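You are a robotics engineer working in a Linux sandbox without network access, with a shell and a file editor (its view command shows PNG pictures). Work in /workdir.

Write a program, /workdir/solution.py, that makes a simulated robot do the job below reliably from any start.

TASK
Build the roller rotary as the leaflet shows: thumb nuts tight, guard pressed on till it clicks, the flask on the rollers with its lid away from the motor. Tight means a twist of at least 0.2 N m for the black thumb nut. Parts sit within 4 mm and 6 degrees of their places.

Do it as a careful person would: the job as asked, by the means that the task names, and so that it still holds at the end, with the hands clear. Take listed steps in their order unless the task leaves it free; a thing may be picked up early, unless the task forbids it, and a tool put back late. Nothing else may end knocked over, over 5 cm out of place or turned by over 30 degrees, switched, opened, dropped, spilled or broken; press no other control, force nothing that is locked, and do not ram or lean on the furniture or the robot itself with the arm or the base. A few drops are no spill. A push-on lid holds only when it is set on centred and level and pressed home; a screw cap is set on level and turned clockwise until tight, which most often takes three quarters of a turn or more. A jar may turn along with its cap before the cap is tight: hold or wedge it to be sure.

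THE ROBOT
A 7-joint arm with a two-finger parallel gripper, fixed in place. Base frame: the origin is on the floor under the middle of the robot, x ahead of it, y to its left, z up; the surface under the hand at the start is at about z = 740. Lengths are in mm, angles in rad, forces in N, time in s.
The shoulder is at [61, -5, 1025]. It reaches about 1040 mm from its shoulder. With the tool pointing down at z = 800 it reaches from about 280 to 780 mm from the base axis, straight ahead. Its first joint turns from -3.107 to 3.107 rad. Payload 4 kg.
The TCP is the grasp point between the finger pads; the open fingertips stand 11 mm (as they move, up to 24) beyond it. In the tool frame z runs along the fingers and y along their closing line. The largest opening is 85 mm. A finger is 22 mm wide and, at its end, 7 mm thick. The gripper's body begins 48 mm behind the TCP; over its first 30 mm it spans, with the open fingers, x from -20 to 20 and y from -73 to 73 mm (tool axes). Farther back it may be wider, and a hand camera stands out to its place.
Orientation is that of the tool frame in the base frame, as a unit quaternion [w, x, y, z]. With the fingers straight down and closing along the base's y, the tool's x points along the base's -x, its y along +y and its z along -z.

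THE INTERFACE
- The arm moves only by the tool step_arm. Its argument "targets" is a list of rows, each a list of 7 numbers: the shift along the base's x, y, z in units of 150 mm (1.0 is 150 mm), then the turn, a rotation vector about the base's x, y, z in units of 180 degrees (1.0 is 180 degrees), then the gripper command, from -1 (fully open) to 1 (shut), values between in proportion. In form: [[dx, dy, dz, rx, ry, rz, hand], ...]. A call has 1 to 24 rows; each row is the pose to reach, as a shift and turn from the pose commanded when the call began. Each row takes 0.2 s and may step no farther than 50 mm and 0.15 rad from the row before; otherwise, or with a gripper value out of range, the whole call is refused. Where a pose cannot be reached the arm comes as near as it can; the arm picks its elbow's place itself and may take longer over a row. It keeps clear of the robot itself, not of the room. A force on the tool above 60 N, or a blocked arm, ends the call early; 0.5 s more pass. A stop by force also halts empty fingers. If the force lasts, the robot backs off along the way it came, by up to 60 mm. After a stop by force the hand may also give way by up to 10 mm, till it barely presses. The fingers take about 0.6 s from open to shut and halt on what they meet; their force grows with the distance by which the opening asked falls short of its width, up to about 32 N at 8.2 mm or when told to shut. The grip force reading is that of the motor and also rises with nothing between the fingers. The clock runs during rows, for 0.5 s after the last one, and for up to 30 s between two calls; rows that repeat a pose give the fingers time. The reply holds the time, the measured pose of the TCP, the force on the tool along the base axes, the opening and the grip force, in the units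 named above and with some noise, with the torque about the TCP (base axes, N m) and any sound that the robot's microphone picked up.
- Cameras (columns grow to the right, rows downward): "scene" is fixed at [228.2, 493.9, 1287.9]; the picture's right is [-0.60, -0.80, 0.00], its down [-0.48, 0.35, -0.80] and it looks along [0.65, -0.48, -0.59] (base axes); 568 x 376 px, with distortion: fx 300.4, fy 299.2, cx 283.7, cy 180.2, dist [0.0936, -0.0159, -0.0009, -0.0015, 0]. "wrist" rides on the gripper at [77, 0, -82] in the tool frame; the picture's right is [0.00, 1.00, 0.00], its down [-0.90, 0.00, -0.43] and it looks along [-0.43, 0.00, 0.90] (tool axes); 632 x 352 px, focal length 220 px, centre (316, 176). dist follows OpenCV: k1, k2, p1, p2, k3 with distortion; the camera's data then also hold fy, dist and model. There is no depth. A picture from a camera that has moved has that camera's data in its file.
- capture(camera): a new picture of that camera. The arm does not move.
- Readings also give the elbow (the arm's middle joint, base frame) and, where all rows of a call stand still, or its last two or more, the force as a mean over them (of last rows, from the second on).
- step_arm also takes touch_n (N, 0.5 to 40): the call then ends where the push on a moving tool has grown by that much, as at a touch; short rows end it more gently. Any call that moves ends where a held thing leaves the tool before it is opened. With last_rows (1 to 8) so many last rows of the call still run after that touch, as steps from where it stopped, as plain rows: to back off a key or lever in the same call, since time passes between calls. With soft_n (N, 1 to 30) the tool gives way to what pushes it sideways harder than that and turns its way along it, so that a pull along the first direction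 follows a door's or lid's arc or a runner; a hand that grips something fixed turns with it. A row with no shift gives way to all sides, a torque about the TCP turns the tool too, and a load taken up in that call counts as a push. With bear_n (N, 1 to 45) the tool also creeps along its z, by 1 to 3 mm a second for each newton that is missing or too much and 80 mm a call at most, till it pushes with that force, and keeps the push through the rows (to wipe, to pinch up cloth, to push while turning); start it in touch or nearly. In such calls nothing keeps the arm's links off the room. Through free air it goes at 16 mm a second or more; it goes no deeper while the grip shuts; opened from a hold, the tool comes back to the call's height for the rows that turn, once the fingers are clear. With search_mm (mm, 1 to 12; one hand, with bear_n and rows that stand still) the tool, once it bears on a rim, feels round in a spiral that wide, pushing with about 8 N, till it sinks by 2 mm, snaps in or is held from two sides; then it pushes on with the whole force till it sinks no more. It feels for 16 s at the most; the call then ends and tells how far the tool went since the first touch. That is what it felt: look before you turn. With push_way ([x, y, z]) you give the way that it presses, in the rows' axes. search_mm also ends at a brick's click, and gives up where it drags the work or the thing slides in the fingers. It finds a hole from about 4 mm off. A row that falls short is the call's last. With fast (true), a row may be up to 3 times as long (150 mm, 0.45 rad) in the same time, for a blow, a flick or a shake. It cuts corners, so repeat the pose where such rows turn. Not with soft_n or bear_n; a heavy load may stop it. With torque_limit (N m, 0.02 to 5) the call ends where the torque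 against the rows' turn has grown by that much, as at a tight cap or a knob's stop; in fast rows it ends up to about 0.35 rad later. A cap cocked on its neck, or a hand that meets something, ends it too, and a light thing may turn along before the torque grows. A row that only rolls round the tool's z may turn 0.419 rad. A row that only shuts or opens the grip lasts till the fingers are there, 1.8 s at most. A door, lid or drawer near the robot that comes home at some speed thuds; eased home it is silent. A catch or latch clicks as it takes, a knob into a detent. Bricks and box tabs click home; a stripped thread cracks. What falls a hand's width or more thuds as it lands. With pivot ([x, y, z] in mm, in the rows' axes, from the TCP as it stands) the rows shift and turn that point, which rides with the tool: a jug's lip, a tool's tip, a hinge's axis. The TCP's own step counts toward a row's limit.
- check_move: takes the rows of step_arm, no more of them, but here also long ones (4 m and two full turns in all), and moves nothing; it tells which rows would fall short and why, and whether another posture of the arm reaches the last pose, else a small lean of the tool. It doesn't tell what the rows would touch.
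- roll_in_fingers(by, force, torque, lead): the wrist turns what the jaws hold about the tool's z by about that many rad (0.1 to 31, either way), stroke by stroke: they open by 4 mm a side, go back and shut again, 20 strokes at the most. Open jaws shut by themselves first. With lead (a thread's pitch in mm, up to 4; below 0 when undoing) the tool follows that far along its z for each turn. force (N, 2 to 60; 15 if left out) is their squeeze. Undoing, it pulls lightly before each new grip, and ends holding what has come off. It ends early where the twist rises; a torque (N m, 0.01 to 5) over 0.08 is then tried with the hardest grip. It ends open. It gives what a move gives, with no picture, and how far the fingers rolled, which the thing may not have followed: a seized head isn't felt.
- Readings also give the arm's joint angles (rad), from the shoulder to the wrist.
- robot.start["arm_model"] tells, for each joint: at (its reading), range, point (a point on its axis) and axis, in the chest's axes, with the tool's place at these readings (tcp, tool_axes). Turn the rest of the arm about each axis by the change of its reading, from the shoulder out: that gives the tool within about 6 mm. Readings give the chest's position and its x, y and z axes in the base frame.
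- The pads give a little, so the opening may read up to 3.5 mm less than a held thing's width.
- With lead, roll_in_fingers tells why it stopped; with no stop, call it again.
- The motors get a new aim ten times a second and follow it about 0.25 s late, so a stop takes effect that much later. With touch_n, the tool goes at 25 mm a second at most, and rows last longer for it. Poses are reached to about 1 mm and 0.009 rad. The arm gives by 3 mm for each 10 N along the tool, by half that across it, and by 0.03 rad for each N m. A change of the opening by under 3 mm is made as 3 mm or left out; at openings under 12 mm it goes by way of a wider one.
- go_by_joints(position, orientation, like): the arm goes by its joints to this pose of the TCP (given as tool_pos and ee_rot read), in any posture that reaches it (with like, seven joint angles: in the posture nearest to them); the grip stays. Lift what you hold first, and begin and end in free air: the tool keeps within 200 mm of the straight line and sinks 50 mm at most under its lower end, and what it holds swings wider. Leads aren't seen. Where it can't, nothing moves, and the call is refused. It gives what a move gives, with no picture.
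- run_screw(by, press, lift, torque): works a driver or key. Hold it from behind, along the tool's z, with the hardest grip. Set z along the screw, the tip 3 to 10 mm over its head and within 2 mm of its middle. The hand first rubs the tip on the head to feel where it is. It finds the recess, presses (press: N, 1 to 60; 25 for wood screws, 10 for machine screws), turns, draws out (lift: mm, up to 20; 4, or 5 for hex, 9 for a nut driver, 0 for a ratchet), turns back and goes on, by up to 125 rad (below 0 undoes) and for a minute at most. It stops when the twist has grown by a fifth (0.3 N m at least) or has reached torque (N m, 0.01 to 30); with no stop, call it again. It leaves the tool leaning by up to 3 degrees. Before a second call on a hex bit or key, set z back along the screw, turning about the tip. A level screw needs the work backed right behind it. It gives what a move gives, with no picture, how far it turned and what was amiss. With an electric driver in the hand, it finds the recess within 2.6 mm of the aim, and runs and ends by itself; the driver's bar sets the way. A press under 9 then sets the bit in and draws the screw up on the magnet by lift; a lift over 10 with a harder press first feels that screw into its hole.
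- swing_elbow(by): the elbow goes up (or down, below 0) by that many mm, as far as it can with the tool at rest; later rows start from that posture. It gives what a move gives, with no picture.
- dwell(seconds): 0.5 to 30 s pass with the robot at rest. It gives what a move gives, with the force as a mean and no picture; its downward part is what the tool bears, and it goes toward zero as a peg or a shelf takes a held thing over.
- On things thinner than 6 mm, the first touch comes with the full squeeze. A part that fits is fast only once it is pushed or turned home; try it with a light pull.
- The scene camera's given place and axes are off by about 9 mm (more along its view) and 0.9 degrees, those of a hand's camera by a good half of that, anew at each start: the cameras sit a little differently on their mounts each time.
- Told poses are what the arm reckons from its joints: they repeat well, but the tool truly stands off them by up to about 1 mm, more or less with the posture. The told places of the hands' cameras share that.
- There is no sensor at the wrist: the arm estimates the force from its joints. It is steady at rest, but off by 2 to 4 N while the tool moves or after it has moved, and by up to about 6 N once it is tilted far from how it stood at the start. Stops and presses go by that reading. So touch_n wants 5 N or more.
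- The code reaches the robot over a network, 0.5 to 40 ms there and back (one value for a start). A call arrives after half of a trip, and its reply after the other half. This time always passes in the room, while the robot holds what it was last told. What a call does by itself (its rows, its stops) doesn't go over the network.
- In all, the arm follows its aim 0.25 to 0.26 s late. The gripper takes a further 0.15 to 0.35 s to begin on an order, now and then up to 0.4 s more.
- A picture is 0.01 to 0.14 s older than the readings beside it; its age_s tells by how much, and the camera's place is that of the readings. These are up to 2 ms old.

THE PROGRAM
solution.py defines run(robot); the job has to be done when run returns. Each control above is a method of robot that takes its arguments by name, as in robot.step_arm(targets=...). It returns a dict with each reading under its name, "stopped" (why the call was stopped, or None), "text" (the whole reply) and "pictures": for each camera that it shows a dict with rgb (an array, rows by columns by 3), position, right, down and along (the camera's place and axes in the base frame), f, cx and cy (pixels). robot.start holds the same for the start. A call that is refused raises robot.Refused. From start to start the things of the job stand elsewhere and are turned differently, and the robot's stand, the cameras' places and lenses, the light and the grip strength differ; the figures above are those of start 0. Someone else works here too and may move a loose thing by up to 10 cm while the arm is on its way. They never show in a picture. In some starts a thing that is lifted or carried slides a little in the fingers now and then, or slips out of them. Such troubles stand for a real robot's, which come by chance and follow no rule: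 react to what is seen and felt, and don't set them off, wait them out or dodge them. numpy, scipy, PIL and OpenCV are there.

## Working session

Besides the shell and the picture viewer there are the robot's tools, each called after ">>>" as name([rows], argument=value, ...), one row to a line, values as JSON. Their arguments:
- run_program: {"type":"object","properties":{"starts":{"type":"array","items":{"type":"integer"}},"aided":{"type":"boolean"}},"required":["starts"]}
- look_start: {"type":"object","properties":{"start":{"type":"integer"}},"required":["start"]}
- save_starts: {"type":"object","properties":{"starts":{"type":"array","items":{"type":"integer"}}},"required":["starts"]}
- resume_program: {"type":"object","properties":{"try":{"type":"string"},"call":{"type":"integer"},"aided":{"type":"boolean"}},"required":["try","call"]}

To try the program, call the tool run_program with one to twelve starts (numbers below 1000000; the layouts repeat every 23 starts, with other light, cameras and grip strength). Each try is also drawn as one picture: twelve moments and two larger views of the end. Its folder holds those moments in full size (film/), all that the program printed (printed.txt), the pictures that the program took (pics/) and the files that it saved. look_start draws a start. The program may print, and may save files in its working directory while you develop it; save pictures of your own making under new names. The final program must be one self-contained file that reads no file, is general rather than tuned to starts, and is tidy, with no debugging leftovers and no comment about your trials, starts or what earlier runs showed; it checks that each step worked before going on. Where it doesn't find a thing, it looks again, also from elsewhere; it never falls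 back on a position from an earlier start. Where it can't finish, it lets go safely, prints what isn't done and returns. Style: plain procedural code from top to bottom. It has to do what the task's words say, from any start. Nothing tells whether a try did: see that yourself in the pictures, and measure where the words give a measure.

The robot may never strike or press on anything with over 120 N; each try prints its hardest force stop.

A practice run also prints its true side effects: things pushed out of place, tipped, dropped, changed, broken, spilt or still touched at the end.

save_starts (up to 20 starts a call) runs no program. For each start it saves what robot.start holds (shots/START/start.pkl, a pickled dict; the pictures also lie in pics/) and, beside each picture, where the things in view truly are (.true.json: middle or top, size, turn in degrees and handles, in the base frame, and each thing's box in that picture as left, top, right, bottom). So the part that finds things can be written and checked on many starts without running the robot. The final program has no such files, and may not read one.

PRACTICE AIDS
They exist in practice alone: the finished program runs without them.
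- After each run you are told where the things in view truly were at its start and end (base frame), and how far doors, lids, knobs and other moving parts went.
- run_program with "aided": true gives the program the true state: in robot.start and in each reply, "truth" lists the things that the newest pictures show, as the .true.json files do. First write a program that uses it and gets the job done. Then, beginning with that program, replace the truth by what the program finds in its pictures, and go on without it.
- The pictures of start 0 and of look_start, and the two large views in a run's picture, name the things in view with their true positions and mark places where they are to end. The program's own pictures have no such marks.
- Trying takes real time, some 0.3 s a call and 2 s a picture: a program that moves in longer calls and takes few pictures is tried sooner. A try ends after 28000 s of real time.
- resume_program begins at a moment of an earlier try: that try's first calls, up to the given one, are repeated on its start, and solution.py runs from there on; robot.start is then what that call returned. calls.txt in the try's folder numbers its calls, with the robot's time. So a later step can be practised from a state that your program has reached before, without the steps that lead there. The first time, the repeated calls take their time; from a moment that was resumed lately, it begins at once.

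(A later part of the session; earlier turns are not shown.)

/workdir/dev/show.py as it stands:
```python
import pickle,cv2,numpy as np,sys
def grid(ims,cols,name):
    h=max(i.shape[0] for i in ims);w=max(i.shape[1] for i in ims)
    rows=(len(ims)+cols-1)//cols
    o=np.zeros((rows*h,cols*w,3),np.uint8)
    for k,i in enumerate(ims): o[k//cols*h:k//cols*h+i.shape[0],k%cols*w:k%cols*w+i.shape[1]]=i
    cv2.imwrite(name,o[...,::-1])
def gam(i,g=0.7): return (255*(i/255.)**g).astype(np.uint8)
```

View /workdir/dev/a.png

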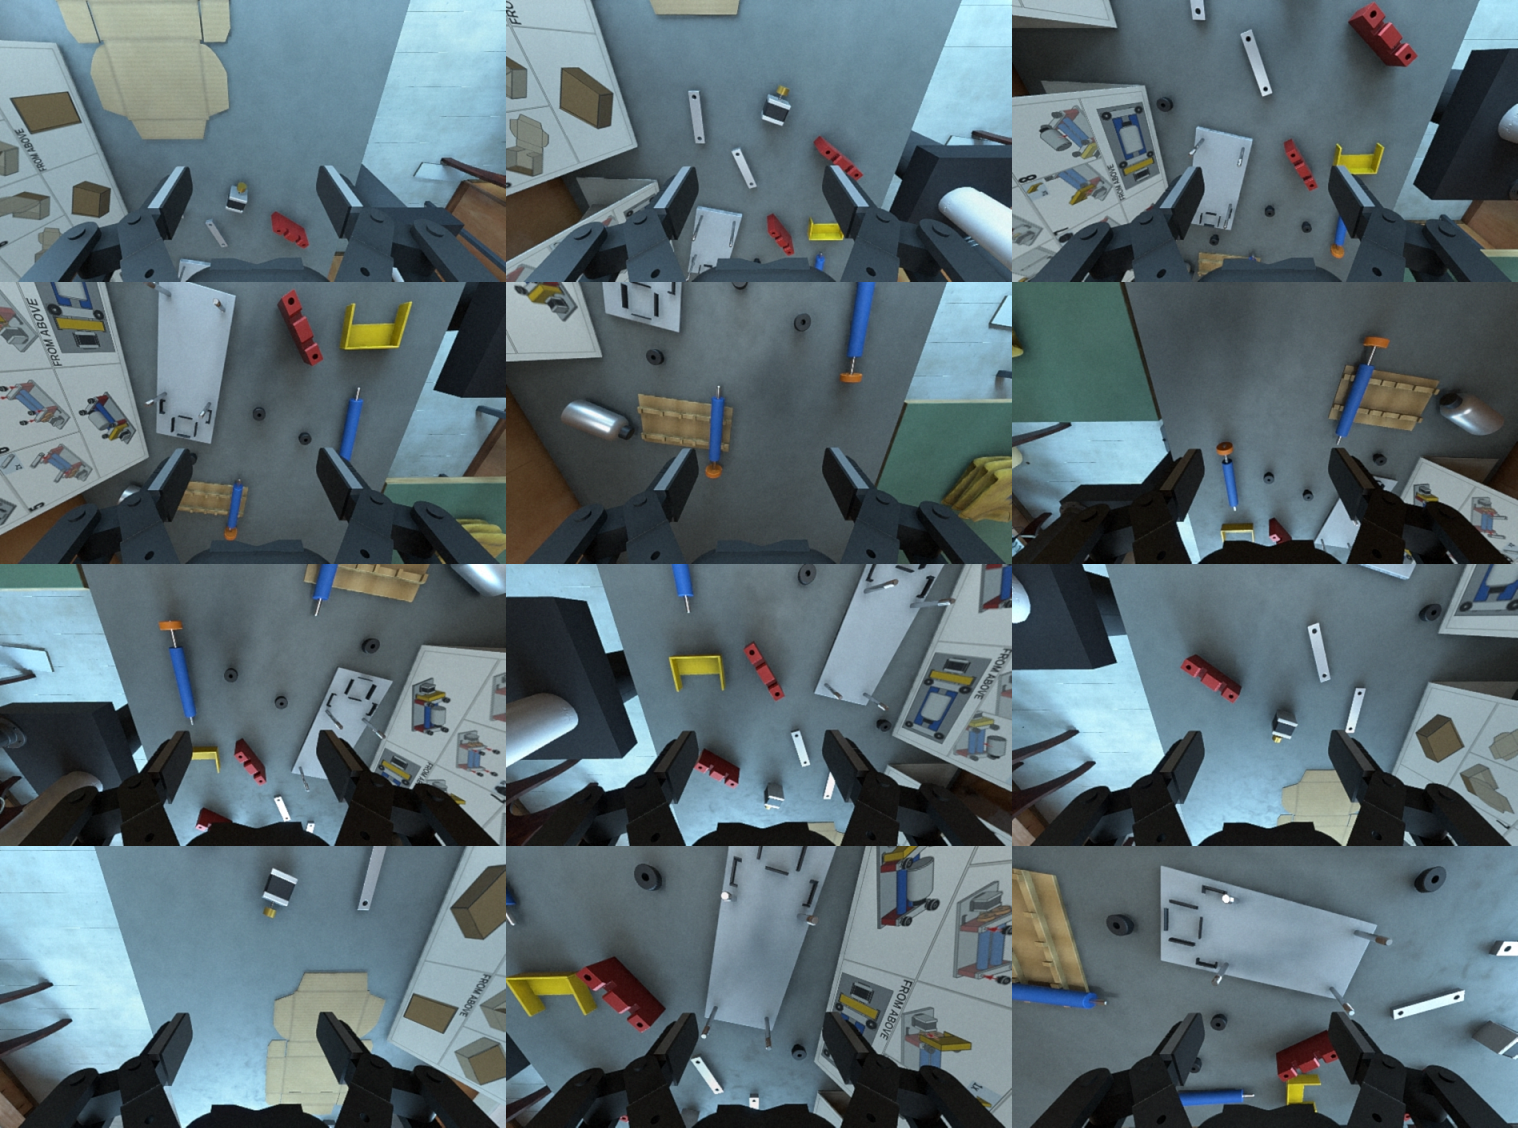

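>>> run_program(starts=[0,1,3,5,6,7,8,9,10,11,13,20], aided=true)

```text
start 0: the program ran to its end; ended at 50 s after 37 calls; force stops 0; side effects: none; picture: runs/008_start0/film.png
truly, at the start (base frame, mm): rotary base middle [619.0, 123.0, 780.0], turned -93.0 degrees; drive motor middle [613.0, -324.0, 761.0], turned -94.0 degrees; bearing block middle [436.0, 124.0, 765.0], turned -175.0 degrees; keeper bar middle [482.0, -165.0, 745.0], turned 124.0 degrees; bearing block middle [366.0, -236.0, 765.0], turned -155.0 degrees; keeper bar middle [735.0, -75.0, 745.0], turned -93.0 degrees; blue roller middle [629.0, 408.0, 765.0], turned -90.0 degrees; blue roller middle [691.0, 408.0, 765.0], turned -90.0 degrees; steel flask middle [875.0, 396.0, 767.0], turned -127.0 degrees; black thumb nut middle [723.0, 163.0, 750.0], turned 65.0 degrees; black thumb nut middle [356.0, -55.0, 750.0], turned 136.0 degrees; black thumb nut middle [432.0, -9.0, 750.0], turned -34.0 degrees; black thumb nut middle [490.0, 193.0, 750.0], turned -140.0 degrees; wheel guard middle [642.0, -171.0, 751.0], turned 76.0 degrees
truly, at the end (base frame, mm): rotary base middle [619.0, 123.0, 780.0], turned -93.0 degrees; drive motor middle [613.0, -324.0, 761.0], turned -94.0 degrees; bearing block middle [436.0, 124.0, 765.0], turned -175.0 degrees; keeper bar middle [482.0, -165.0, 745.0], turned 124.0 degrees; bearing block middle [366.0, -236.0, 765.0], turned -155.0 degrees; keeper bar middle [735.0, -75.0, 745.0], turned -93.0 degrees; blue roller middle [629.0, 408.0, 765.0], turned -90.0 degrees; blue roller middle [691.0, 408.0, 765.0], turned -90.0 degrees; steel flask middle [875.0, 396.0, 767.0], turned -127.0 degrees; black thumb nut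 middle [723.0, 163.0, 750.0], turned 65.0 degrees; black thumb nut middle [356.0, -55.0, 750.0], turned 136.0 degrees; black thumb nut middle [432.0, -9.0, 750.0], turned -34.0 degrees; black thumb nut middle [490.0, 193.0, 750.0], turned -140.0 degrees; wheel guard middle [642.0, -171.0, 751.0], turned 76.0 degrees; rotary leaflet middle [866.0, 104.0, 873.0], turned -90.0 degrees; roller rest middle [697.0, 406.0, 749.0], turned -90.0 degrees
truly, parts that move: brown gift box left lid wing turns from 90 (shut) to 0 (open) degrees: 0 at the start, 0 to 0 on the way, 0 at the end; brown gift box lid flap turns from 90 (shut) to 0 (open) degrees: 0 at the start, 0 to 0 on the way, 0 at the end

start 1: the program ran to its end; ended at 55 s after 37 calls; force stops 0; side effects: none; picture: runs/008_start1/film.png
truly, at the start (base frame, mm): rotary base middle [618.0, 106.0, 780.0], turned -77.0 degrees; drive motor middle [352.0, 1.0, 761.0], turned 167.0 degrees; bearing block middle [624.0, -228.0, 765.0], turned 57.0 degrees; keeper bar middle [510.0, -126.0, 745.0], turned -155.0 degrees; bearing block middle [369.0, -189.0, 765.0], turned 99.0 degrees; keeper bar middle [454.0, 19.0, 745.0], turned -34.0 degrees; blue roller middle [529.0, 453.0, 765.0], turned -92.0 degrees; blue roller middle [591.0, 450.0, 765.0], turned -92.0 degrees; steel flask middle [773.0, 437.0, 767.0], turned 21.0 degrees; black thumb nut middle [449.0, 380.0, 750.0], turned 20.0 degrees; black thumb nut middle [385.0, 96.0, 750.0], turned -24.0 degrees; black thumb nut middle [471.0, 159.0, 750.0], turned -102.0 degrees; black thumb nut middle [464.0, 226.0, 750.0], turned -6.0 degrees; wheel guard middle [471.0, -319.0, 751.0], turned 178.0 degrees; roller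 rest middle [596.0, 449.0, 749.0], turned -92.0 degrees
truly, at the end (base frame, mm): rotary base middle [618.0, 106.0, 780.0], turned -77.0 degrees; drive motor middle [352.0, 1.0, 761.0], turned 167.0 degrees; bearing block middle [624.0, -228.0, 765.0], turned 57.0 degrees; keeper bar middle [510.0, -126.0, 745.0], turned -155.0 degrees; bearing block middle [369.0, -189.0, 765.0], turned 99.0 degrees; keeper bar middle [454.0, 19.0, 745.0], turned -34.0 degrees; blue roller middle [529.0, 453.0, 765.0], turned -92.0 degrees; blue roller middle [591.0, 450.0, 765.0], turned -92.0 degrees; steel flask middle [773.0, 437.0, 767.0], turned 21.0 degrees; black thumb nut middle [449.0, 380.0, 750.0], turned 20.0 degrees; black thumb nut middle [385.0, 96.0, 750.0], turned -24.0 degrees; black thumb nut middle [471.0, 159.0, 750.0], turned -102.0 degrees; black thumb nut middle [464.0, 226.0, 750.0], turned -6.0 degrees; wheel guard middle [471.0, -319.0, 751.0], turned 178.0 degrees; rotary leaflet middle [856.0, 79.0, 873.0], turned -84.0 degrees; roller rest middle [596.0, 449.0, 749.0], turned -92.0 degrees
truly, parts that move: brown gift box left lid wing turns from 90 (shut) to 0 (open) degrees: 0 at the start, 0 to 0 on the way, 0 at the end; brown gift box lid flap turns from 90 (shut) to 0 (open) degrees: 0 at the start, 0 to 0 on the way, 0 at the end

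start 3: the program ran to its end; ended at 54 s after 37 calls; force stops 0; side effects: none; picture: runs/008_start3/film.png
truly, at the start (base frame, mm): rotary base middle [625.0, 46.0, 780.0], turned -92.0 degrees; drive motor middle [419.0, 0.0, 761.0], turned 5.0 degrees; bearing block middle [515.0, 103.0, 765.0], turned -101.0 degrees; keeper bar middle [523.0, -109.0, 745.0], turned -100.0 degrees; bearing block middle [665.0, -336.0, 765.0], turned 72.0 degrees; keeper bar middle [667.0, -213.0, 745.0], turned 152.0 degrees; blue roller middle [526.0, 423.0, 765.0], turned -108.0 degrees; blue roller middle [585.0, 404.0, 765.0], turned -108.0 degrees; steel flask middle [706.0, 350.0, 767.0], turned 70.0 degrees; black thumb nut middle [727.0, 98.0, 750.0], turned -14.0 degrees; black thumb nut middle [512.0, -3.0, 750.0], turned -41.0 degrees; black thumb nut middle [498.0, 228.0, 750.0], turned -117.0 degrees; black thumb nut middle [446.0, -141.0, 750.0], turned -153.0 degrees; wheel guard middle [419.0, -320.0, 751.0], turned 160.0 degrees; roller rest middle [590.0, 401.0, 749.0], turned -108.0 degrees
truly, at the end (base frame, mm): rotary base middle [625.0, 46.0, 780.0], turned -92.0 degrees; drive motor middle [419.0, 0.0, 761.0], turned 5.0 degrees; bearing block middle [515.0, 103.0, 765.0], turned -101.0 degrees; keeper bar middle [523.0, -109.0, 745.0], turned -100.0 degrees; bearing block middle [665.0, -336.0, 765.0], turned 72.0 degrees; keeper bar middle [667.0, -213.0, 745.0], turned 152.0 degrees; blue roller middle [526.0, 423.0, 765.0], turned -108.0 degrees; blue roller middle [585.0, 404.0, 765.0], turned -108.0 degrees; steel flask middle [706.0, 350.0, 767.0], turned 70.0 degrees; black thumb nut middle [727.0, 98.0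, 750.0], turned -14.0 degrees; black thumb nut middle [512.0, -3.0, 750.0], turned -41.0 degrees; black thumb nut middle [498.0, 228.0, 750.0], turned -117.0 degrees; black thumb nut middle [446.0, -141.0, 750.0], turned -153.0 degrees; wheel guard middle [419.0, -320.0, 751.0], turned 160.0 degrees; rotary leaflet middle [881.0, 75.0, 873.0], turned -91.0 degrees; roller rest middle [590.0, 401.0, 749.0], turned -108.0 degrees
truly, parts that move: brown gift box lid flap turns from 90 (shut) to 0 (open) degrees: 0 at the start, 0 to 0 on the way, 0 at the end; brown gift box left lid wing turns from 90 (shut) to 0 (open) degrees: 0 at the start, 0 to 0 on the way, 0 at the end

start 5: the program ran to its end; ended at 46 s after 37 calls; force stops 0; side effects: none; picture: runs/008_start5/film.png
truly, at the start (base frame, mm): rotary base middle [608.0, 10.0, 780.0], turned -90.0 degrees; drive motor middle [375.0, -26.0, 761.0], turned -156.0 degrees; bearing block middle [717.0, -127.0, 765.0], turned 84.0 degrees; keeper bar middle [641.0, -265.0, 745.0], turned -153.0 degrees; bearing block middle [548.0, -237.0, 765.0], turned 93.0 degrees; keeper bar middle [672.0, -365.0, 745.0], turned 33.0 degrees; blue roller middle [603.0, 340.0, 765.0], turned -97.0 degrees; blue roller middle [665.0, 332.0, 765.0], turned -97.0 degrees; steel flask middle [408.0, 90.0, 767.0], turned -66.0 degrees; black thumb nut middle [498.0, 17.0, 750.0], turned -130.0 degrees; black thumb nut middle [709.0, -41.0, 750.0], turned -105.0 degrees; black thumb nut middle [395.0, -330.0, 750.0], turned 111.0 degrees; black thumb nut middle [554.0, -349.0, 750.0], turned 63.0 degrees; wheel guard middle [357.0, -176.0, 751.0], turned 128.0 degrees
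truly, at the end (base frame, mm): rotary base middle [608.0, 10.0, 780.0], turned -90.0 degrees; drive motor middle [375.0, -26.0, 761.0], turned -156.0 degrees; bearing block middle [717.0, -127.0, 765.0], turned 84.0 degrees; keeper bar middle [641.0, -265.0, 745.0], turned -153.0 degrees; bearing block middle [548.0, -237.0, 765.0], turned 93.0 degrees; keeper bar middle [672.0, -365.0, 745.0], turned 33.0 degrees; blue roller middle [603.0, 340.0, 765.0], turned -97.0 degrees; blue roller middle [665.0, 332.0, 765.0], turned -97.0 degrees; steel flask middle [408.0, 90.0, 767.0], turned -66.0 degrees; black thumb nut middle [498.0, 17.0, 750.0], turned -130.0 degrees; black thumb nut middle [709.0, -41.0, 750.0], turned -105.0 degrees; black thumb nut middle [395.0, -330.0, 750.0], turned 111.0 degrees; black thumb nut middle [554.0, -349.0, 750.0], turned 63.0 degrees; wheel guard middle [357.0, -176.0, 751.0], turned 128.0 degrees; rotary leaflet middle [872.0, -24.0, 873.0], turned -91.0 degrees; roller rest middle [670.0, 330.0, 749.0], turned -97.0 degrees
truly, parts that move: brown gift box lid flap turns from 90 (shut) to 0 (open) degrees: 0 at the start, 0 to 0 on the way, 0 at the end; brown gift box left lid wing turns from 90 (shut) to 0 (open) degrees: 0 at the start, 0 to 0 on the way, 0 at the end

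start 6: the program ran to its end; ended at 47 s after 37 calls; force stops 0; side effects: none; picture: runs/008_start6/film.png
truly, at the start (base frame, mm): rotary base middle [641.0, -55.0, 780.0], turned 73.0 degrees; drive motor middle [424.0, -200.0, 761.0], turned 77.0 degrees; bearing block middle [456.0, -32.0, 765.0], turned -169.0 degrees; keeper bar middle [647.0, -308.0, 745.0], turned -69.0 degrees; bearing block middle [674.0, -491.0, 765.0], turned -174.0 degrees; keeper bar middle [732.0, -392.0, 745.0], turned 56.0 degrees; blue roller middle [623.0, 151.0, 755.0], turned 176.0 degrees; blue roller middle [478.0, 308.0, 755.0], turned 88.0 degrees; steel flask middle [788.0, 176.0, 767.0], turned 12.0 degrees; black thumb nut middle [365.0, -7.0, 750.0], turned 111.0 degrees; black thumb nut middle [385.0, 61.0, 750.0], turned -148.0 degrees; black thumb nut middle [336.0, -367.0, 750.0], turned -82.0 degrees; black thumb nut middle [527.0, -266.0, 750.0], turned 179.0 degrees; wheel guard middle [542.0, -434.0, 751.0], turned -5.0 degrees
truly, at the end (base frame, mm): rotary base middle [641.0, -55.0, 780.0], turned 73.0 degrees; drive motor middle [424.0, -200.0, 761.0], turned 77.0 degrees; bearing block middle [456.0, -32.0, 765.0], turned -169.0 degrees; keeper bar middle [647.0, -308.0, 745.0], turned -69.0 degrees; bearing block middle [674.0, -491.0, 765.0], turned -174.0 degrees; keeper bar middle [732.0, -392.0, 745.0], turned 56.0 degrees; blue roller middle [623.0, 151.0, 755.0], turned 176.0 degrees; blue roller middle [478.0, 308.0, 755.0], turned 88.0 degrees; steel flask middle [788.0, 176.0, 767.0], turned 12.0 degrees; black thumb nut middle [365.0, -7.0, 750.0], turned 111.0 degrees; black thumb nut middle [385.0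, 61.0, 750.0], turned -148.0 degrees; black thumb nut middle [336.0, -367.0, 750.0], turned -82.0 degrees; black thumb nut middle [527.0, -266.0, 750.0], turned 179.0 degrees; wheel guard middle [542.0, -434.0, 751.0], turned -5.0 degrees; rotary leaflet middle [862.0, -66.0, 873.0], turned -92.0 degrees; roller rest middle [725.0, 273.0, 749.0], turned -77.0 degrees
truly, parts that move: brown gift box lid flap turns from 90 (shut) to 0 (open) degrees: 0 at the start, 0 to 0 on the way, 0 at the end; brown gift box left lid wing turns from 90 (shut) to 0 (open) degrees: 0 at the start, 0 to 0 on the way, 0 at the end

start 7: the program ran to its end; ended at 46 s after 36 calls; force stops 0; side effects: none; picture: runs/008_start7/film.png
truly, at the start (base frame, mm): rotary base middle [661.0, 130.0, 780.0], turned -88.0 degrees; drive motor middle [526.0, -75.0, 761.0], turned -72.0 degrees; bearing block middle [666.0, -78.0, 765.0], turned -1.0 degrees; keeper bar middle [793.0, -174.0, 745.0], turned 2.0 degrees; bearing block middle [691.0, -134.0, 765.0], turned 1.0 degrees; keeper bar middle [727.0, -256.0, 745.0], turned 138.0 degrees; blue roller middle [433.0, 289.0, 755.0], turned 112.0 degrees; blue roller middle [664.0, 402.0, 765.0], turned -94.0 degrees; steel flask middle [793.0, 477.0, 767.0], turned 141.0 degrees; black thumb nut middle [761.0, -32.0, 750.0], turned -46.0 degrees; black thumb nut middle [647.0, -178.0, 750.0], turned 155.0 degrees; black thumb nut middle [586.0, -191.0, 750.0], turned -12.0 degrees; black thumb nut middle [536.0, 85.0, 750.0], turned 63.0 degrees; wheel guard middle [550.0, -322.0, 751.0], turned 126.0 degrees
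truly, at the end (base frame, mm): rotary base middle [661.0, 130.0, 780.0], turned -88.0 degrees; drive motor middle [526.0, -75.0, 761.0], turned -72.0 degrees; bearing block middle [666.0, -78.0, 765.0], turned -1.0 degrees; keeper bar middle [793.0, -174.0, 745.0], turned 2.0 degrees; bearing block middle [691.0, -134.0, 765.0], turned 1.0 degrees; keeper bar middle [727.0, -256.0, 745.0], turned 138.0 degrees; blue roller middle [433.0, 289.0, 755.0], turned 112.0 degrees; blue roller middle [664.0, 402.0, 765.0], turned -94.0 degrees; steel flask middle [793.0, 477.0, 767.0], turned 141.0 degrees; black thumb nut middle [761.0, -32.0, 750.0], turned -46.0 degrees; black thumb nut middle [647.0, -178.0, 750.0], turned 155.0 degrees; black thumb nut middle [586.0, -191.0, 750.0], turned -12.0 degrees; black thumb nut middle [536.0, 85.0, 750.0], turned 63.0 degrees; wheel guard middle [550.0, -322.0, 751.0], turned 126.0 degrees; rotary leaflet middle [906.0, 181.0, 873.0], turned -94.0 degrees; roller rest middle [670.0, 400.0, 749.0], turned -94.0 degrees
truly, parts that move: brown gift box left lid wing turns from 90 (shut) to 0 (open) degrees: 0 at the start, 0 to 0 on the way, 0 at the end; brown gift box lid flap turns from 90 (shut) to 0 (open) degrees: 0 at the start, 0 to 0 on the way, 0 at the end

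start 8: the program ran to its end; ended at 46 s after 36 calls; force stops 0; side effects: none; picture: runs/008_start8/film.png
truly, at the start (base frame, mm): rotary base middle [695.0, 19.0, 780.0], turned -95.0 degrees; drive motor middle [546.0, 112.0, 761.0], turned -52.0 degrees; bearing block middle [495.0, -97.0, 765.0], turned 86.0 degrees; keeper bar middle [723.0, -429.0, 745.0], turned -155.0 degrees; bearing block middle [406.0, -164.0, 765.0], turned 73.0 degrees; keeper bar middle [549.0, -235.0, 745.0], turned -63.0 degrees; blue roller middle [588.0, 304.0, 765.0], turned -95.0 degrees; blue roller middle [649.0, 299.0, 765.0], turned -95.0 degrees; steel flask middle [721.0, 287.0, 780.0], turned -95.0 degrees; black thumb nut middle [479.0, 40.0, 750.0], turned 28.0 degrees; black thumb nut middle [725.0, -211.0, 750.0], turned 122.0 degrees; black thumb nut middle [506.0, 222.0, 750.0], turned 98.0 degrees; black thumb nut middle [636.0, -185.0, 750.0], turned 179.0 degrees; wheel guard middle [554.0, -403.0, 751.0], turned 154.0 degrees; brown gift box left lid wing middle [572.0, -659.0, 741.0], turned to 0.0 degrees (shut 90.0, open 0.0)
truly, at the end (base frame, mm): rotary base middle [695.0, 19.0, 780.0], turned -95.0 degrees; drive motor middle [546.0, 112.0, 761.0], turned -52.0 degrees; bearing block middle [495.0, -97.0, 765.0], turned 86.0 degrees; keeper bar middle [723.0, -429.0, 745.0], turned -155.0 degrees; bearing block middle [406.0, -164.0, 765.0], turned 73.0 degrees; keeper bar middle [549.0, -235.0, 745.0], turned -63.0 degrees; blue roller middle [588.0, 304.0, 765.0], turned -95.0 degrees; blue roller middle [649.0, 299.0, 765.0], turned -95.0 degrees; steel flask middle [721.0, 287.0, 780.0], turned -95.0 degrees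; black thumb nut middle [479.0, 40.0, 750.0], turned 28.0 degrees; black thumb nut middle [725.0, -211.0, 750.0], turned 122.0 degrees; black thumb nut middle [506.0, 222.0, 750.0], turned 98.0 degrees; black thumb nut middle [636.0, -185.0, 750.0], turned 179.0 degrees; wheel guard middle [554.0, -403.0, 751.0], turned 154.0 degrees; rotary leaflet middle [911.0, 86.0, 873.0], turned -92.0 degrees; roller rest middle [655.0, 297.0, 749.0], turned -95.0 degrees
truly, parts that move: brown gift box left lid wing turns from 90 (shut) to 0 (open) degrees: 0 at the start, 0 to 0 on the way, 0 at the end; brown gift box lid flap turns from 90 (shut) to 0 (open) degrees: 0 at the start, 0 to 0 on the way, 0 at the end

start 9: the program ran to its end; ended at 45 s after 36 calls; force stops 0; side effects: none; picture: runs/008_start9/film.png
truly, at the start (base frame, mm): rotary base middle [564.0, 47.0, 780.0], turned -89.0 degrees; drive motor middle [543.0, -161.0, 761.0], turned -1.0 degrees; bearing block middle [685.0, -137.0, 765.0], turned -127.0 degrees; keeper bar middle [646.0, -233.0, 745.0], turned 6.0 degrees; bearing block middle [381.0, -172.0, 765.0], turned -96.0 degrees; keeper bar middle [673.0, -318.0, 745.0], turned -51.0 degrees; blue roller middle [354.0, 334.0, 755.0], turned -57.0 degrees; blue roller middle [607.0, 378.0, 765.0], turned -99.0 degrees; steel flask middle [688.0, 273.0, 767.0], turned 131.0 degrees; black thumb nut middle [688.0, 149.0, 750.0], turned -68.0 degrees; black thumb nut middle [403.0, -75.0, 750.0], turned -127.0 degrees; black thumb nut middle [736.0, 71.0, 750.0], turned 82.0 degrees; black thumb nut middle [430.0, 110.0, 750.0], turned -85.0 degrees; wheel guard middle [506.0, -308.0, 751.0], turned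 81.0 degrees; brown gift box lid flap middle [623.0, -520.0, 741.0], turned to 0.0 degrees (shut 90.0, open 0.0)
truly, at the end (base frame, mm): rotary base middle [564.0, 47.0, 780.0], turned -89.0 degrees; drive motor middle [543.0, -161.0, 761.0], turned -1.0 degrees; bearing block middle [685.0, -137.0, 765.0], turned -127.0 degrees; keeper bar middle [646.0, -233.0, 745.0], turned 6.0 degrees; bearing block middle [381.0, -172.0, 765.0], turned -96.0 degrees; blue roller middle [354.0, 334.0, 755.0], turned -57.0 degrees; blue roller middle [607.0, 378.0, 765.0], turned -99.0 degrees; steel flask middle [688.0, 273.0, 767.0], turned 131.0 degrees; black thumb nut middle [688.0, 149.0, 750.0], turned -68.0 degrees; black thumb nut middle [403.0, -75.0, 750.0], turned -127.0 degrees; black thumb nut middle [736.0, 71.0, 750.0], turned 82.0 degrees; black thumb nut middle [430.0, 110.0, 750.0], turned -85.0 degrees; wheel guard middle [506.0, -308.0, 751.0], turned 81.0 degrees; rotary leaflet middle [873.0, 68.0, 873.0], turned -90.0 degrees; roller rest middle [612.0, 376.0, 749.0], turned -99.0 degrees
truly, parts that move: brown gift box lid flap turns from 90 (shut) to 0 (open) degrees: 0 at the start, 0 to 0 on the way, 0 at the end; brown gift box left lid wing turns from 90 (shut) to 0 (open) degrees: 0 at the start, 0 to 0 on the way, 0 at the end

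start 10: the program ran to its end; ended at 47 s after 35 calls; force stops 0; side effects: none; picture: runs/008_start10/film.png
truly, at the start (base frame, mm): rotary base middle [711.0, 12.0, 780.0], turned 77.0 degrees; drive motor middle [538.0, 150.0, 761.0], turned 99.0 degrees; bearing block middle [453.0, -37.0, 765.0], turned 165.0 degrees; keeper bar middle [563.0, -281.0, 745.0], turned 54.0 degrees; bearing block middle [537.0, -187.0, 765.0], turned 6.0 degrees; keeper bar middle [682.0, -394.0, 745.0], turned 71.0 degrees; blue roller middle [602.0, 393.0, 765.0], turned -116.0 degrees; blue roller middle [658.0, 365.0, 765.0], turned -116.0 degrees; steel flask middle [753.0, 392.0, 775.0], turned -130.0 degrees; black thumb nut middle [519.0, -95.0, 750.0], turned 178.0 degrees; black thumb nut middle [403.0, 221.0, 750.0], turned -109.0 degrees; black thumb nut middle [575.0, 78.0, 750.0], turned 32.0 degrees; black thumb nut middle [678.0, -242.0, 750.0], turned -4.0 degrees; wheel guard middle [780.0, -347.0, 751.0], turned 8.0 degrees
truly, at the end (base frame, mm): rotary base middle [711.0, 12.0, 780.0], turned 77.0 degrees; drive motor middle [538.0, 150.0, 761.0], turned 99.0 degrees; bearing block middle [453.0, -37.0, 765.0], turned 165.0 degrees; keeper bar middle [563.0, -281.0, 745.0], turned 54.0 degrees; bearing block middle [537.0, -187.0, 765.0], turned 6.0 degrees; keeper bar middle [682.0, -394.0, 745.0], turned 71.0 degrees; blue roller middle [602.0, 393.0, 765.0], turned -116.0 degrees; blue roller middle [658.0, 365.0, 765.0], turned -116.0 degrees; steel flask middle [753.0, 392.0, 775.0], turned -130.0 degrees; black thumb nut middle [519.0, -95.0, 750.0], turned 178.0 degrees; black thumb nut middle [403.0, 221.0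, 750.0], turned -109.0 degrees; black thumb nut middle [575.0, 78.0, 750.0], turned 32.0 degrees; black thumb nut middle [678.0, -242.0, 750.0], turned -4.0 degrees; wheel guard middle [780.0, -347.0, 751.0], turned 8.0 degrees; rotary leaflet middle [928.0, 52.0, 873.0], turned -90.0 degrees; roller rest middle [662.0, 361.0, 749.0], turned -116.0 degrees
truly, parts that move: brown gift box left lid wing turns from 90 (shut) to 0 (open) degrees: 0 at the start, 0 to 0 on the way, 0 at the end; brown gift box lid flap turns from 90 (shut) to 0 (open) degrees: 0 at the start, 0 to 0 on the way, 0 at the end

start 11: the program ran to its end; ended at 45 s after 37 calls; force stops 0; side effects: none; picture: runs/008_start11/film.png
truly, at the start (base frame, mm): rotary base middle [615.0, -55.0, 780.0], turned -85.0 degrees; drive motor middle [451.0, -262.0, 761.0], turned -47.0 degrees; bearing block middle [701.0, -260.0, 765.0], turned 33.0 degrees; keeper bar middle [406.0, -376.0, 745.0], turned -9.0 degrees; bearing block middle [421.0, -171.0, 765.0], turned -168.0 degrees; keeper bar middle [571.0, -264.0, 745.0], turned 25.0 degrees; blue roller middle [532.0, 246.0, 765.0], turned -87.0 degrees; blue roller middle [594.0, 249.0, 765.0], turned -87.0 degrees; steel flask middle [746.0, 301.0, 767.0], turned -98.0 degrees; black thumb nut middle [727.0, -15.0, 750.0], turned 50.0 degrees; black thumb nut middle [374.0, 60.0, 750.0], turned 167.0 degrees; black thumb nut middle [400.0, 191.0, 750.0], turned -120.0 degrees; black thumb nut middle [521.0, -381.0, 750.0], turned -98.0 degrees; wheel guard middle [417.0, -38.0, 751.0], turned 101.0 degrees
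truly, at the end (base frame, mm): rotary base middle [615.0, -55.0, 780.0], turned -85.0 degrees; drive motor middle [451.0, -262.0, 761.0], turned -47.0 degrees; bearing block middle [701.0, -260.0, 765.0], turned 33.0 degrees; keeper bar middle [406.0, -376.0, 745.0], turned -9.0 degrees; bearing block middle [421.0, -171.0, 765.0], turned -168.0 degrees; keeper bar middle [571.0, -264.0, 745.0], turned 25.0 degrees; blue roller middle [532.0, 246.0, 765.0], turned -87.0 degrees; blue roller middle [594.0, 249.0, 765.0], turned -87.0 degrees; steel flask middle [746.0, 301.0, 767.0], turned -98.0 degrees; black thumb nut middle [727.0, -15.0, 750.0], turned 50.0 degrees; black thumb nut middle [374.0, 60.0, 750.0], turned 167.0 degrees; black thumb nut middle [400.0, 191.0, 750.0], turned -120.0 degrees; black thumb nut middle [521.0, -381.0, 750.0], turned -98.0 degrees; wheel guard middle [417.0, -38.0, 751.0], turned 101.0 degrees; rotary leaflet middle [867.0, -16.0, 873.0], turned -90.0 degrees; roller rest middle [599.0, 248.0, 749.0], turned -87.0 degrees
truly, parts that move: brown gift box lid flap turns from 90 (shut) to 0 (open) degrees: 0 at the start, 0 to 0 on the way, 0 at the end; brown gift box left lid wing turns from 90 (shut) to 0 (open) degrees: 0 at the start, 0 to 0 on the way, 0 at the end

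start 13: the program ran to its end; ended at 50 s after 38 calls; force stops 0; side effects: none; picture: runs/008_start13/film.png
truly, at the start (base frame, mm): rotary base middle [606.0, 127.0, 780.0], turned -105.0 degrees; drive motor middle [721.0, -250.0, 761.0], turned 82.0 degrees; bearing block middle [538.0, -299.0, 765.0], turned 23.0 degrees; keeper bar middle [598.0, -227.0, 745.0], turned -1.0 degrees; bearing block middle [669.0, -113.0, 765.0], turned -47.0 degrees; keeper bar middle [355.0, -188.0, 745.0], turned 157.0 degrees; blue roller middle [559.0, 420.0, 765.0], turned -90.0 degrees; blue roller middle [348.0, 199.0, 755.0], turned 90.0 degrees; steel flask middle [821.0, 449.0, 767.0], turned -102.0 degrees; black thumb nut middle [627.0, 526.0, 750.0], turned 134.0 degrees; black thumb nut middle [467.0, -180.0, 750.0], turned 104.0 degrees; black thumb nut middle [486.0, -107.0, 750.0], turned -78.0 degrees; black thumb nut middle [407.0, 159.0, 750.0], turned 87.0 degrees; wheel guard middle [367.0, -81.0, 751.0], turned 46.0 degrees; brown gift box lid flap middle [623.0, -470.0, 741.0], turned to 0.0 degrees (shut 90.0, open 0.0)
truly, at the end (base frame, mm): rotary base middle [606.0, 127.0, 780.0], turned -105.0 degrees; drive motor middle [721.0, -250.0, 761.0], turned 82.0 degrees; bearing block middle [538.0, -299.0, 765.0], turned 23.0 degrees; keeper bar middle [598.0, -227.0, 745.0], turned -1.0 degrees; bearing block middle [669.0, -113.0, 765.0], turned -47.0 degrees; keeper bar middle [355.0, -188.0, 745.0], turned 157.0 degrees; blue roller middle [559.0, 420.0, 765.0], turned -90.0 degrees; blue roller middle [348.0, 199.0, 755.0], turned 90.0 degrees; steel flask middle [821.0, 449.0, 767.0], turned -102.0 degrees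; black thumb nut middle [627.0, 526.0, 750.0], turned 134.0 degrees; black thumb nut middle [467.0, -180.0, 750.0], turned 104.0 degrees; black thumb nut middle [486.0, -107.0, 750.0], turned -78.0 degrees; black thumb nut middle [407.0, 159.0, 750.0], turned 87.0 degrees; wheel guard middle [367.0, -81.0, 751.0], turned 46.0 degrees; rotary leaflet middle [844.0, 139.0, 873.0], turned -88.0 degrees; roller rest middle [628.0, 418.0, 749.0], turned -90.0 degrees
truly, parts that move: brown gift box lid flap turns from 90 (shut) to 0 (open) degrees: 0 at the start, 0 to 0 on the way, 0 at the end; brown gift box left lid wing turns from 90 (shut) to 0 (open) degrees: 0 at the start, 0 to 0 on the way, 0 at the end

start 20: the program ran to its end; ended at 46 s after 36 calls; force stops 0; side effects: none; picture: runs/008_start20/film.png
truly, at the start (base frame, mm): rotary base middle [643.0, 139.0, 780.0], turned 86.0 degrees; drive motor middle [523.0, -332.0, 761.0], turned -52.0 degrees; bearing block middle [698.0, -159.0, 765.0], turned 5.0 degrees; keeper bar middle [644.0, -295.0, 745.0], turned 89.0 degrees; bearing block middle [564.0, -99.0, 765.0], turned 48.0 degrees; keeper bar middle [773.0, -4.0, 745.0], turned 105.0 degrees; blue roller middle [513.0, 336.0, 755.0], turned -94.0 degrees; blue roller middle [668.0, 437.0, 765.0], turned -69.0 degrees; steel flask middle [787.0, 567.0, 767.0], turned 101.0 degrees; black thumb nut middle [416.0, 156.0, 750.0], turned -150.0 degrees; black thumb nut middle [768.0, 184.0, 750.0], turned -14.0 degrees; black thumb nut middle [506.0, 172.0, 750.0], turned 118.0 degrees; black thumb nut middle [478.0, -5.0, 750.0], turned 45.0 degrees; wheel guard middle [381.0, -181.0, 751.0], turned -146.0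 degrees; brown gift box lid flap middle [673.0, -470.0, 741.0], turned to 0.0 degrees (shut 90.0, open 0.0); brown gift box left lid wing middle [572.0, -559.0, 741.0], turned to 0.0 degrees (shut 90.0, open 0.0)
truly, at the end (base frame, mm): rotary base middle [643.0, 139.0, 780.0], turned 86.0 degrees; drive motor middle [523.0, -332.0, 761.0], turned -52.0 degrees; bearing block middle [698.0, -159.0, 765.0], turned 5.0 degrees; keeper bar middle [644.0, -295.0, 745.0], turned 89.0 degrees; bearing block middle [564.0, -99.0, 765.0], turned 48.0 degrees; keeper bar middle [773.0, -4.0, 745.0], turned 105.0 degrees; blue roller middle [513.0, 336.0, 755.0], turned -94.0 degrees; blue roller middle [668.0, 437.0, 765.0], turned -69.0 degrees; steel flask middle [787.0, 567.0, 767.0], turned 101.0 degrees; black thumb nut middle [416.0, 156.0, 750.0], turned -150.0 degrees; black thumb nut middle [768.0, 184.0, 750.0], turned -14.0 degrees; black thumb nut middle [506.0, 172.0, 750.0], turned 118.0 degrees; black thumb nut middle [478.0, -5.0, 750.0], turned 45.0 degrees; wheel guard middle [381.0, -181.0, 751.0], turned -146.0 degrees; rotary leaflet middle [928.0, 200.0, 873.0], turned -91.0 degrees; roller rest middle [674.0, 437.0, 749.0], turned -69.0 degrees
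truly, parts that move: brown gift box lid flap turns from 90 (shut) to 0 (open) degrees: 0 at the start, 0 to 0 on the way, 0 at the end; brown gift box left lid wing turns from 90 (shut) to 0 (open) degrees: 0 at the start, 0 to 0 on the way, 0 at the end
```

```bash
cd /workdir/dev && cat > data.py <<'E'
import pickle,glob,re
def starts(): return sorted(int(re.search(r'start(\d+)',p).group(1)) for p in glob.glob('/workdir/runs/00[78]_start*/shots.pkl'))
def load(s): return pickle.load(open(glob.glob(f'/workdir/runs/00[78]_start{s}/shots.pkl')[0],'rb'))
E
python -c "
from data import *
from show import *
ims=[]
for s in starts():
    sh,tr=load(s); print(s,len(sh),sh[0][0]['f'],sh[0][0]['rgb'].shape,sh[0][1]['chest position'], [ (t['centre'],t['size'],t['yaw']) for t in tr if 'leaflet' in t['name']])
    ims.append(cv2.resize(sh[[2,7,3,6][s%4]][0]['rgb'],None,fx=.8,fy=.8,interpolation=cv2.INTER_AREA))
grid(ims[:12],3,'a.png')
"
```

```text
0 14 220.0 (352, 632, 3) [0.2, 0.2, 1024.8] [([882.0, -420.0, 873.0], [420.0, 193.0, 265.0], -90.0), ([866.0, 104.0, 873.0], [420.0, 193.0, 265.0], -90.0)]
1 14 220.0 (352, 632, 3) [0.1, -0.1, 1024.9] [([882.0, -420.0, 873.0], [420.0, 193.0, 265.0], -90.0), ([856.0, 79.0, 873.0], [420.0, 193.0, 265.0], -84.0)]
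2 14 220.0 (352, 632, 3) [-0.2, -0.1, 1024.7] [([929.0, -77.0, 873.0], [420.0, 193.0, 265.0], -90.0)]
3 14 220.0 (352, 632, 3) [-0.1, 0.1, 1024.9] [([882.0, -470.0, 873.0], [420.0, 193.0, 265.0], -90.0), ([881.0, 75.0, 873.0], [420.0, 193.0, 265.0], -91.0)]
4 14 220.0 (352, 632, 3) [-0.0, 0.1, 1024.8] [([922.0, 139.0, 873.0], [420.0, 193.0, 265.0], -93.0)]
5 14 220.0 (352, 632, 3) [-0.1, 0.0, 1024.7] [([872.0, -24.0, 873.0], [420.0, 193.0, 265.0], -91.0)]
6 14 220.0 (352, 632, 3) [-0.3, 0.1, 1024.9] [([862.0, -66.0, 873.0], [420.0, 193.0, 265.0], -92.0)]
7 14 220.0 (352, 632, 3) [0.0, -0.0, 1024.9] [([906.0, 181.0, 873.0], [420.0, 193.0, 265.0], -94.0)]
8 14 220.0 (352, 632, 3) [0.1, -0.1, 1024.8] [([911.0, 86.0, 873.0], [420.0, 193.0, 265.0], -92.0)]
9 14 220.0 (352, 632, 3) [0.0, -0.1, 1025.0] [([882.0, -470.0, 873.0], [420.0, 193.0, 265.0], -90.0), ([873.0, 68.0, 873.0], [420.0, 193.0, 265.0], -90.0)]
10 14 220.0 (352, 632, 3) [-0.0, -0.0, 1024.9] [([928.0, 52.0, 873.0], [420.0, 193.0, 265.0], -90.0)]
11 14 220.0 (352, 632, 3) [0.0, -0.1, 1024.8] [([867.0, -16.0, 873.0], [420.0, 193.0, 265.0], -90.0)]
13 14 220.0 (352, 632, 3) [-0.1, -0.1, 1024.8] [([882.0, -420.0, 873.0], [420.0, 193.0, 265.0], -90.0), ([844.0, 139.0, 873.0], [420.0, 193.0, 265.0], -88.0)]
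20 14 220.0 (352, 632, 3) [0.0, -0.0, 1024.9] [([928.0, 200.0, 873.0], [420.0, 193.0, 265.0], -91.0)]
```

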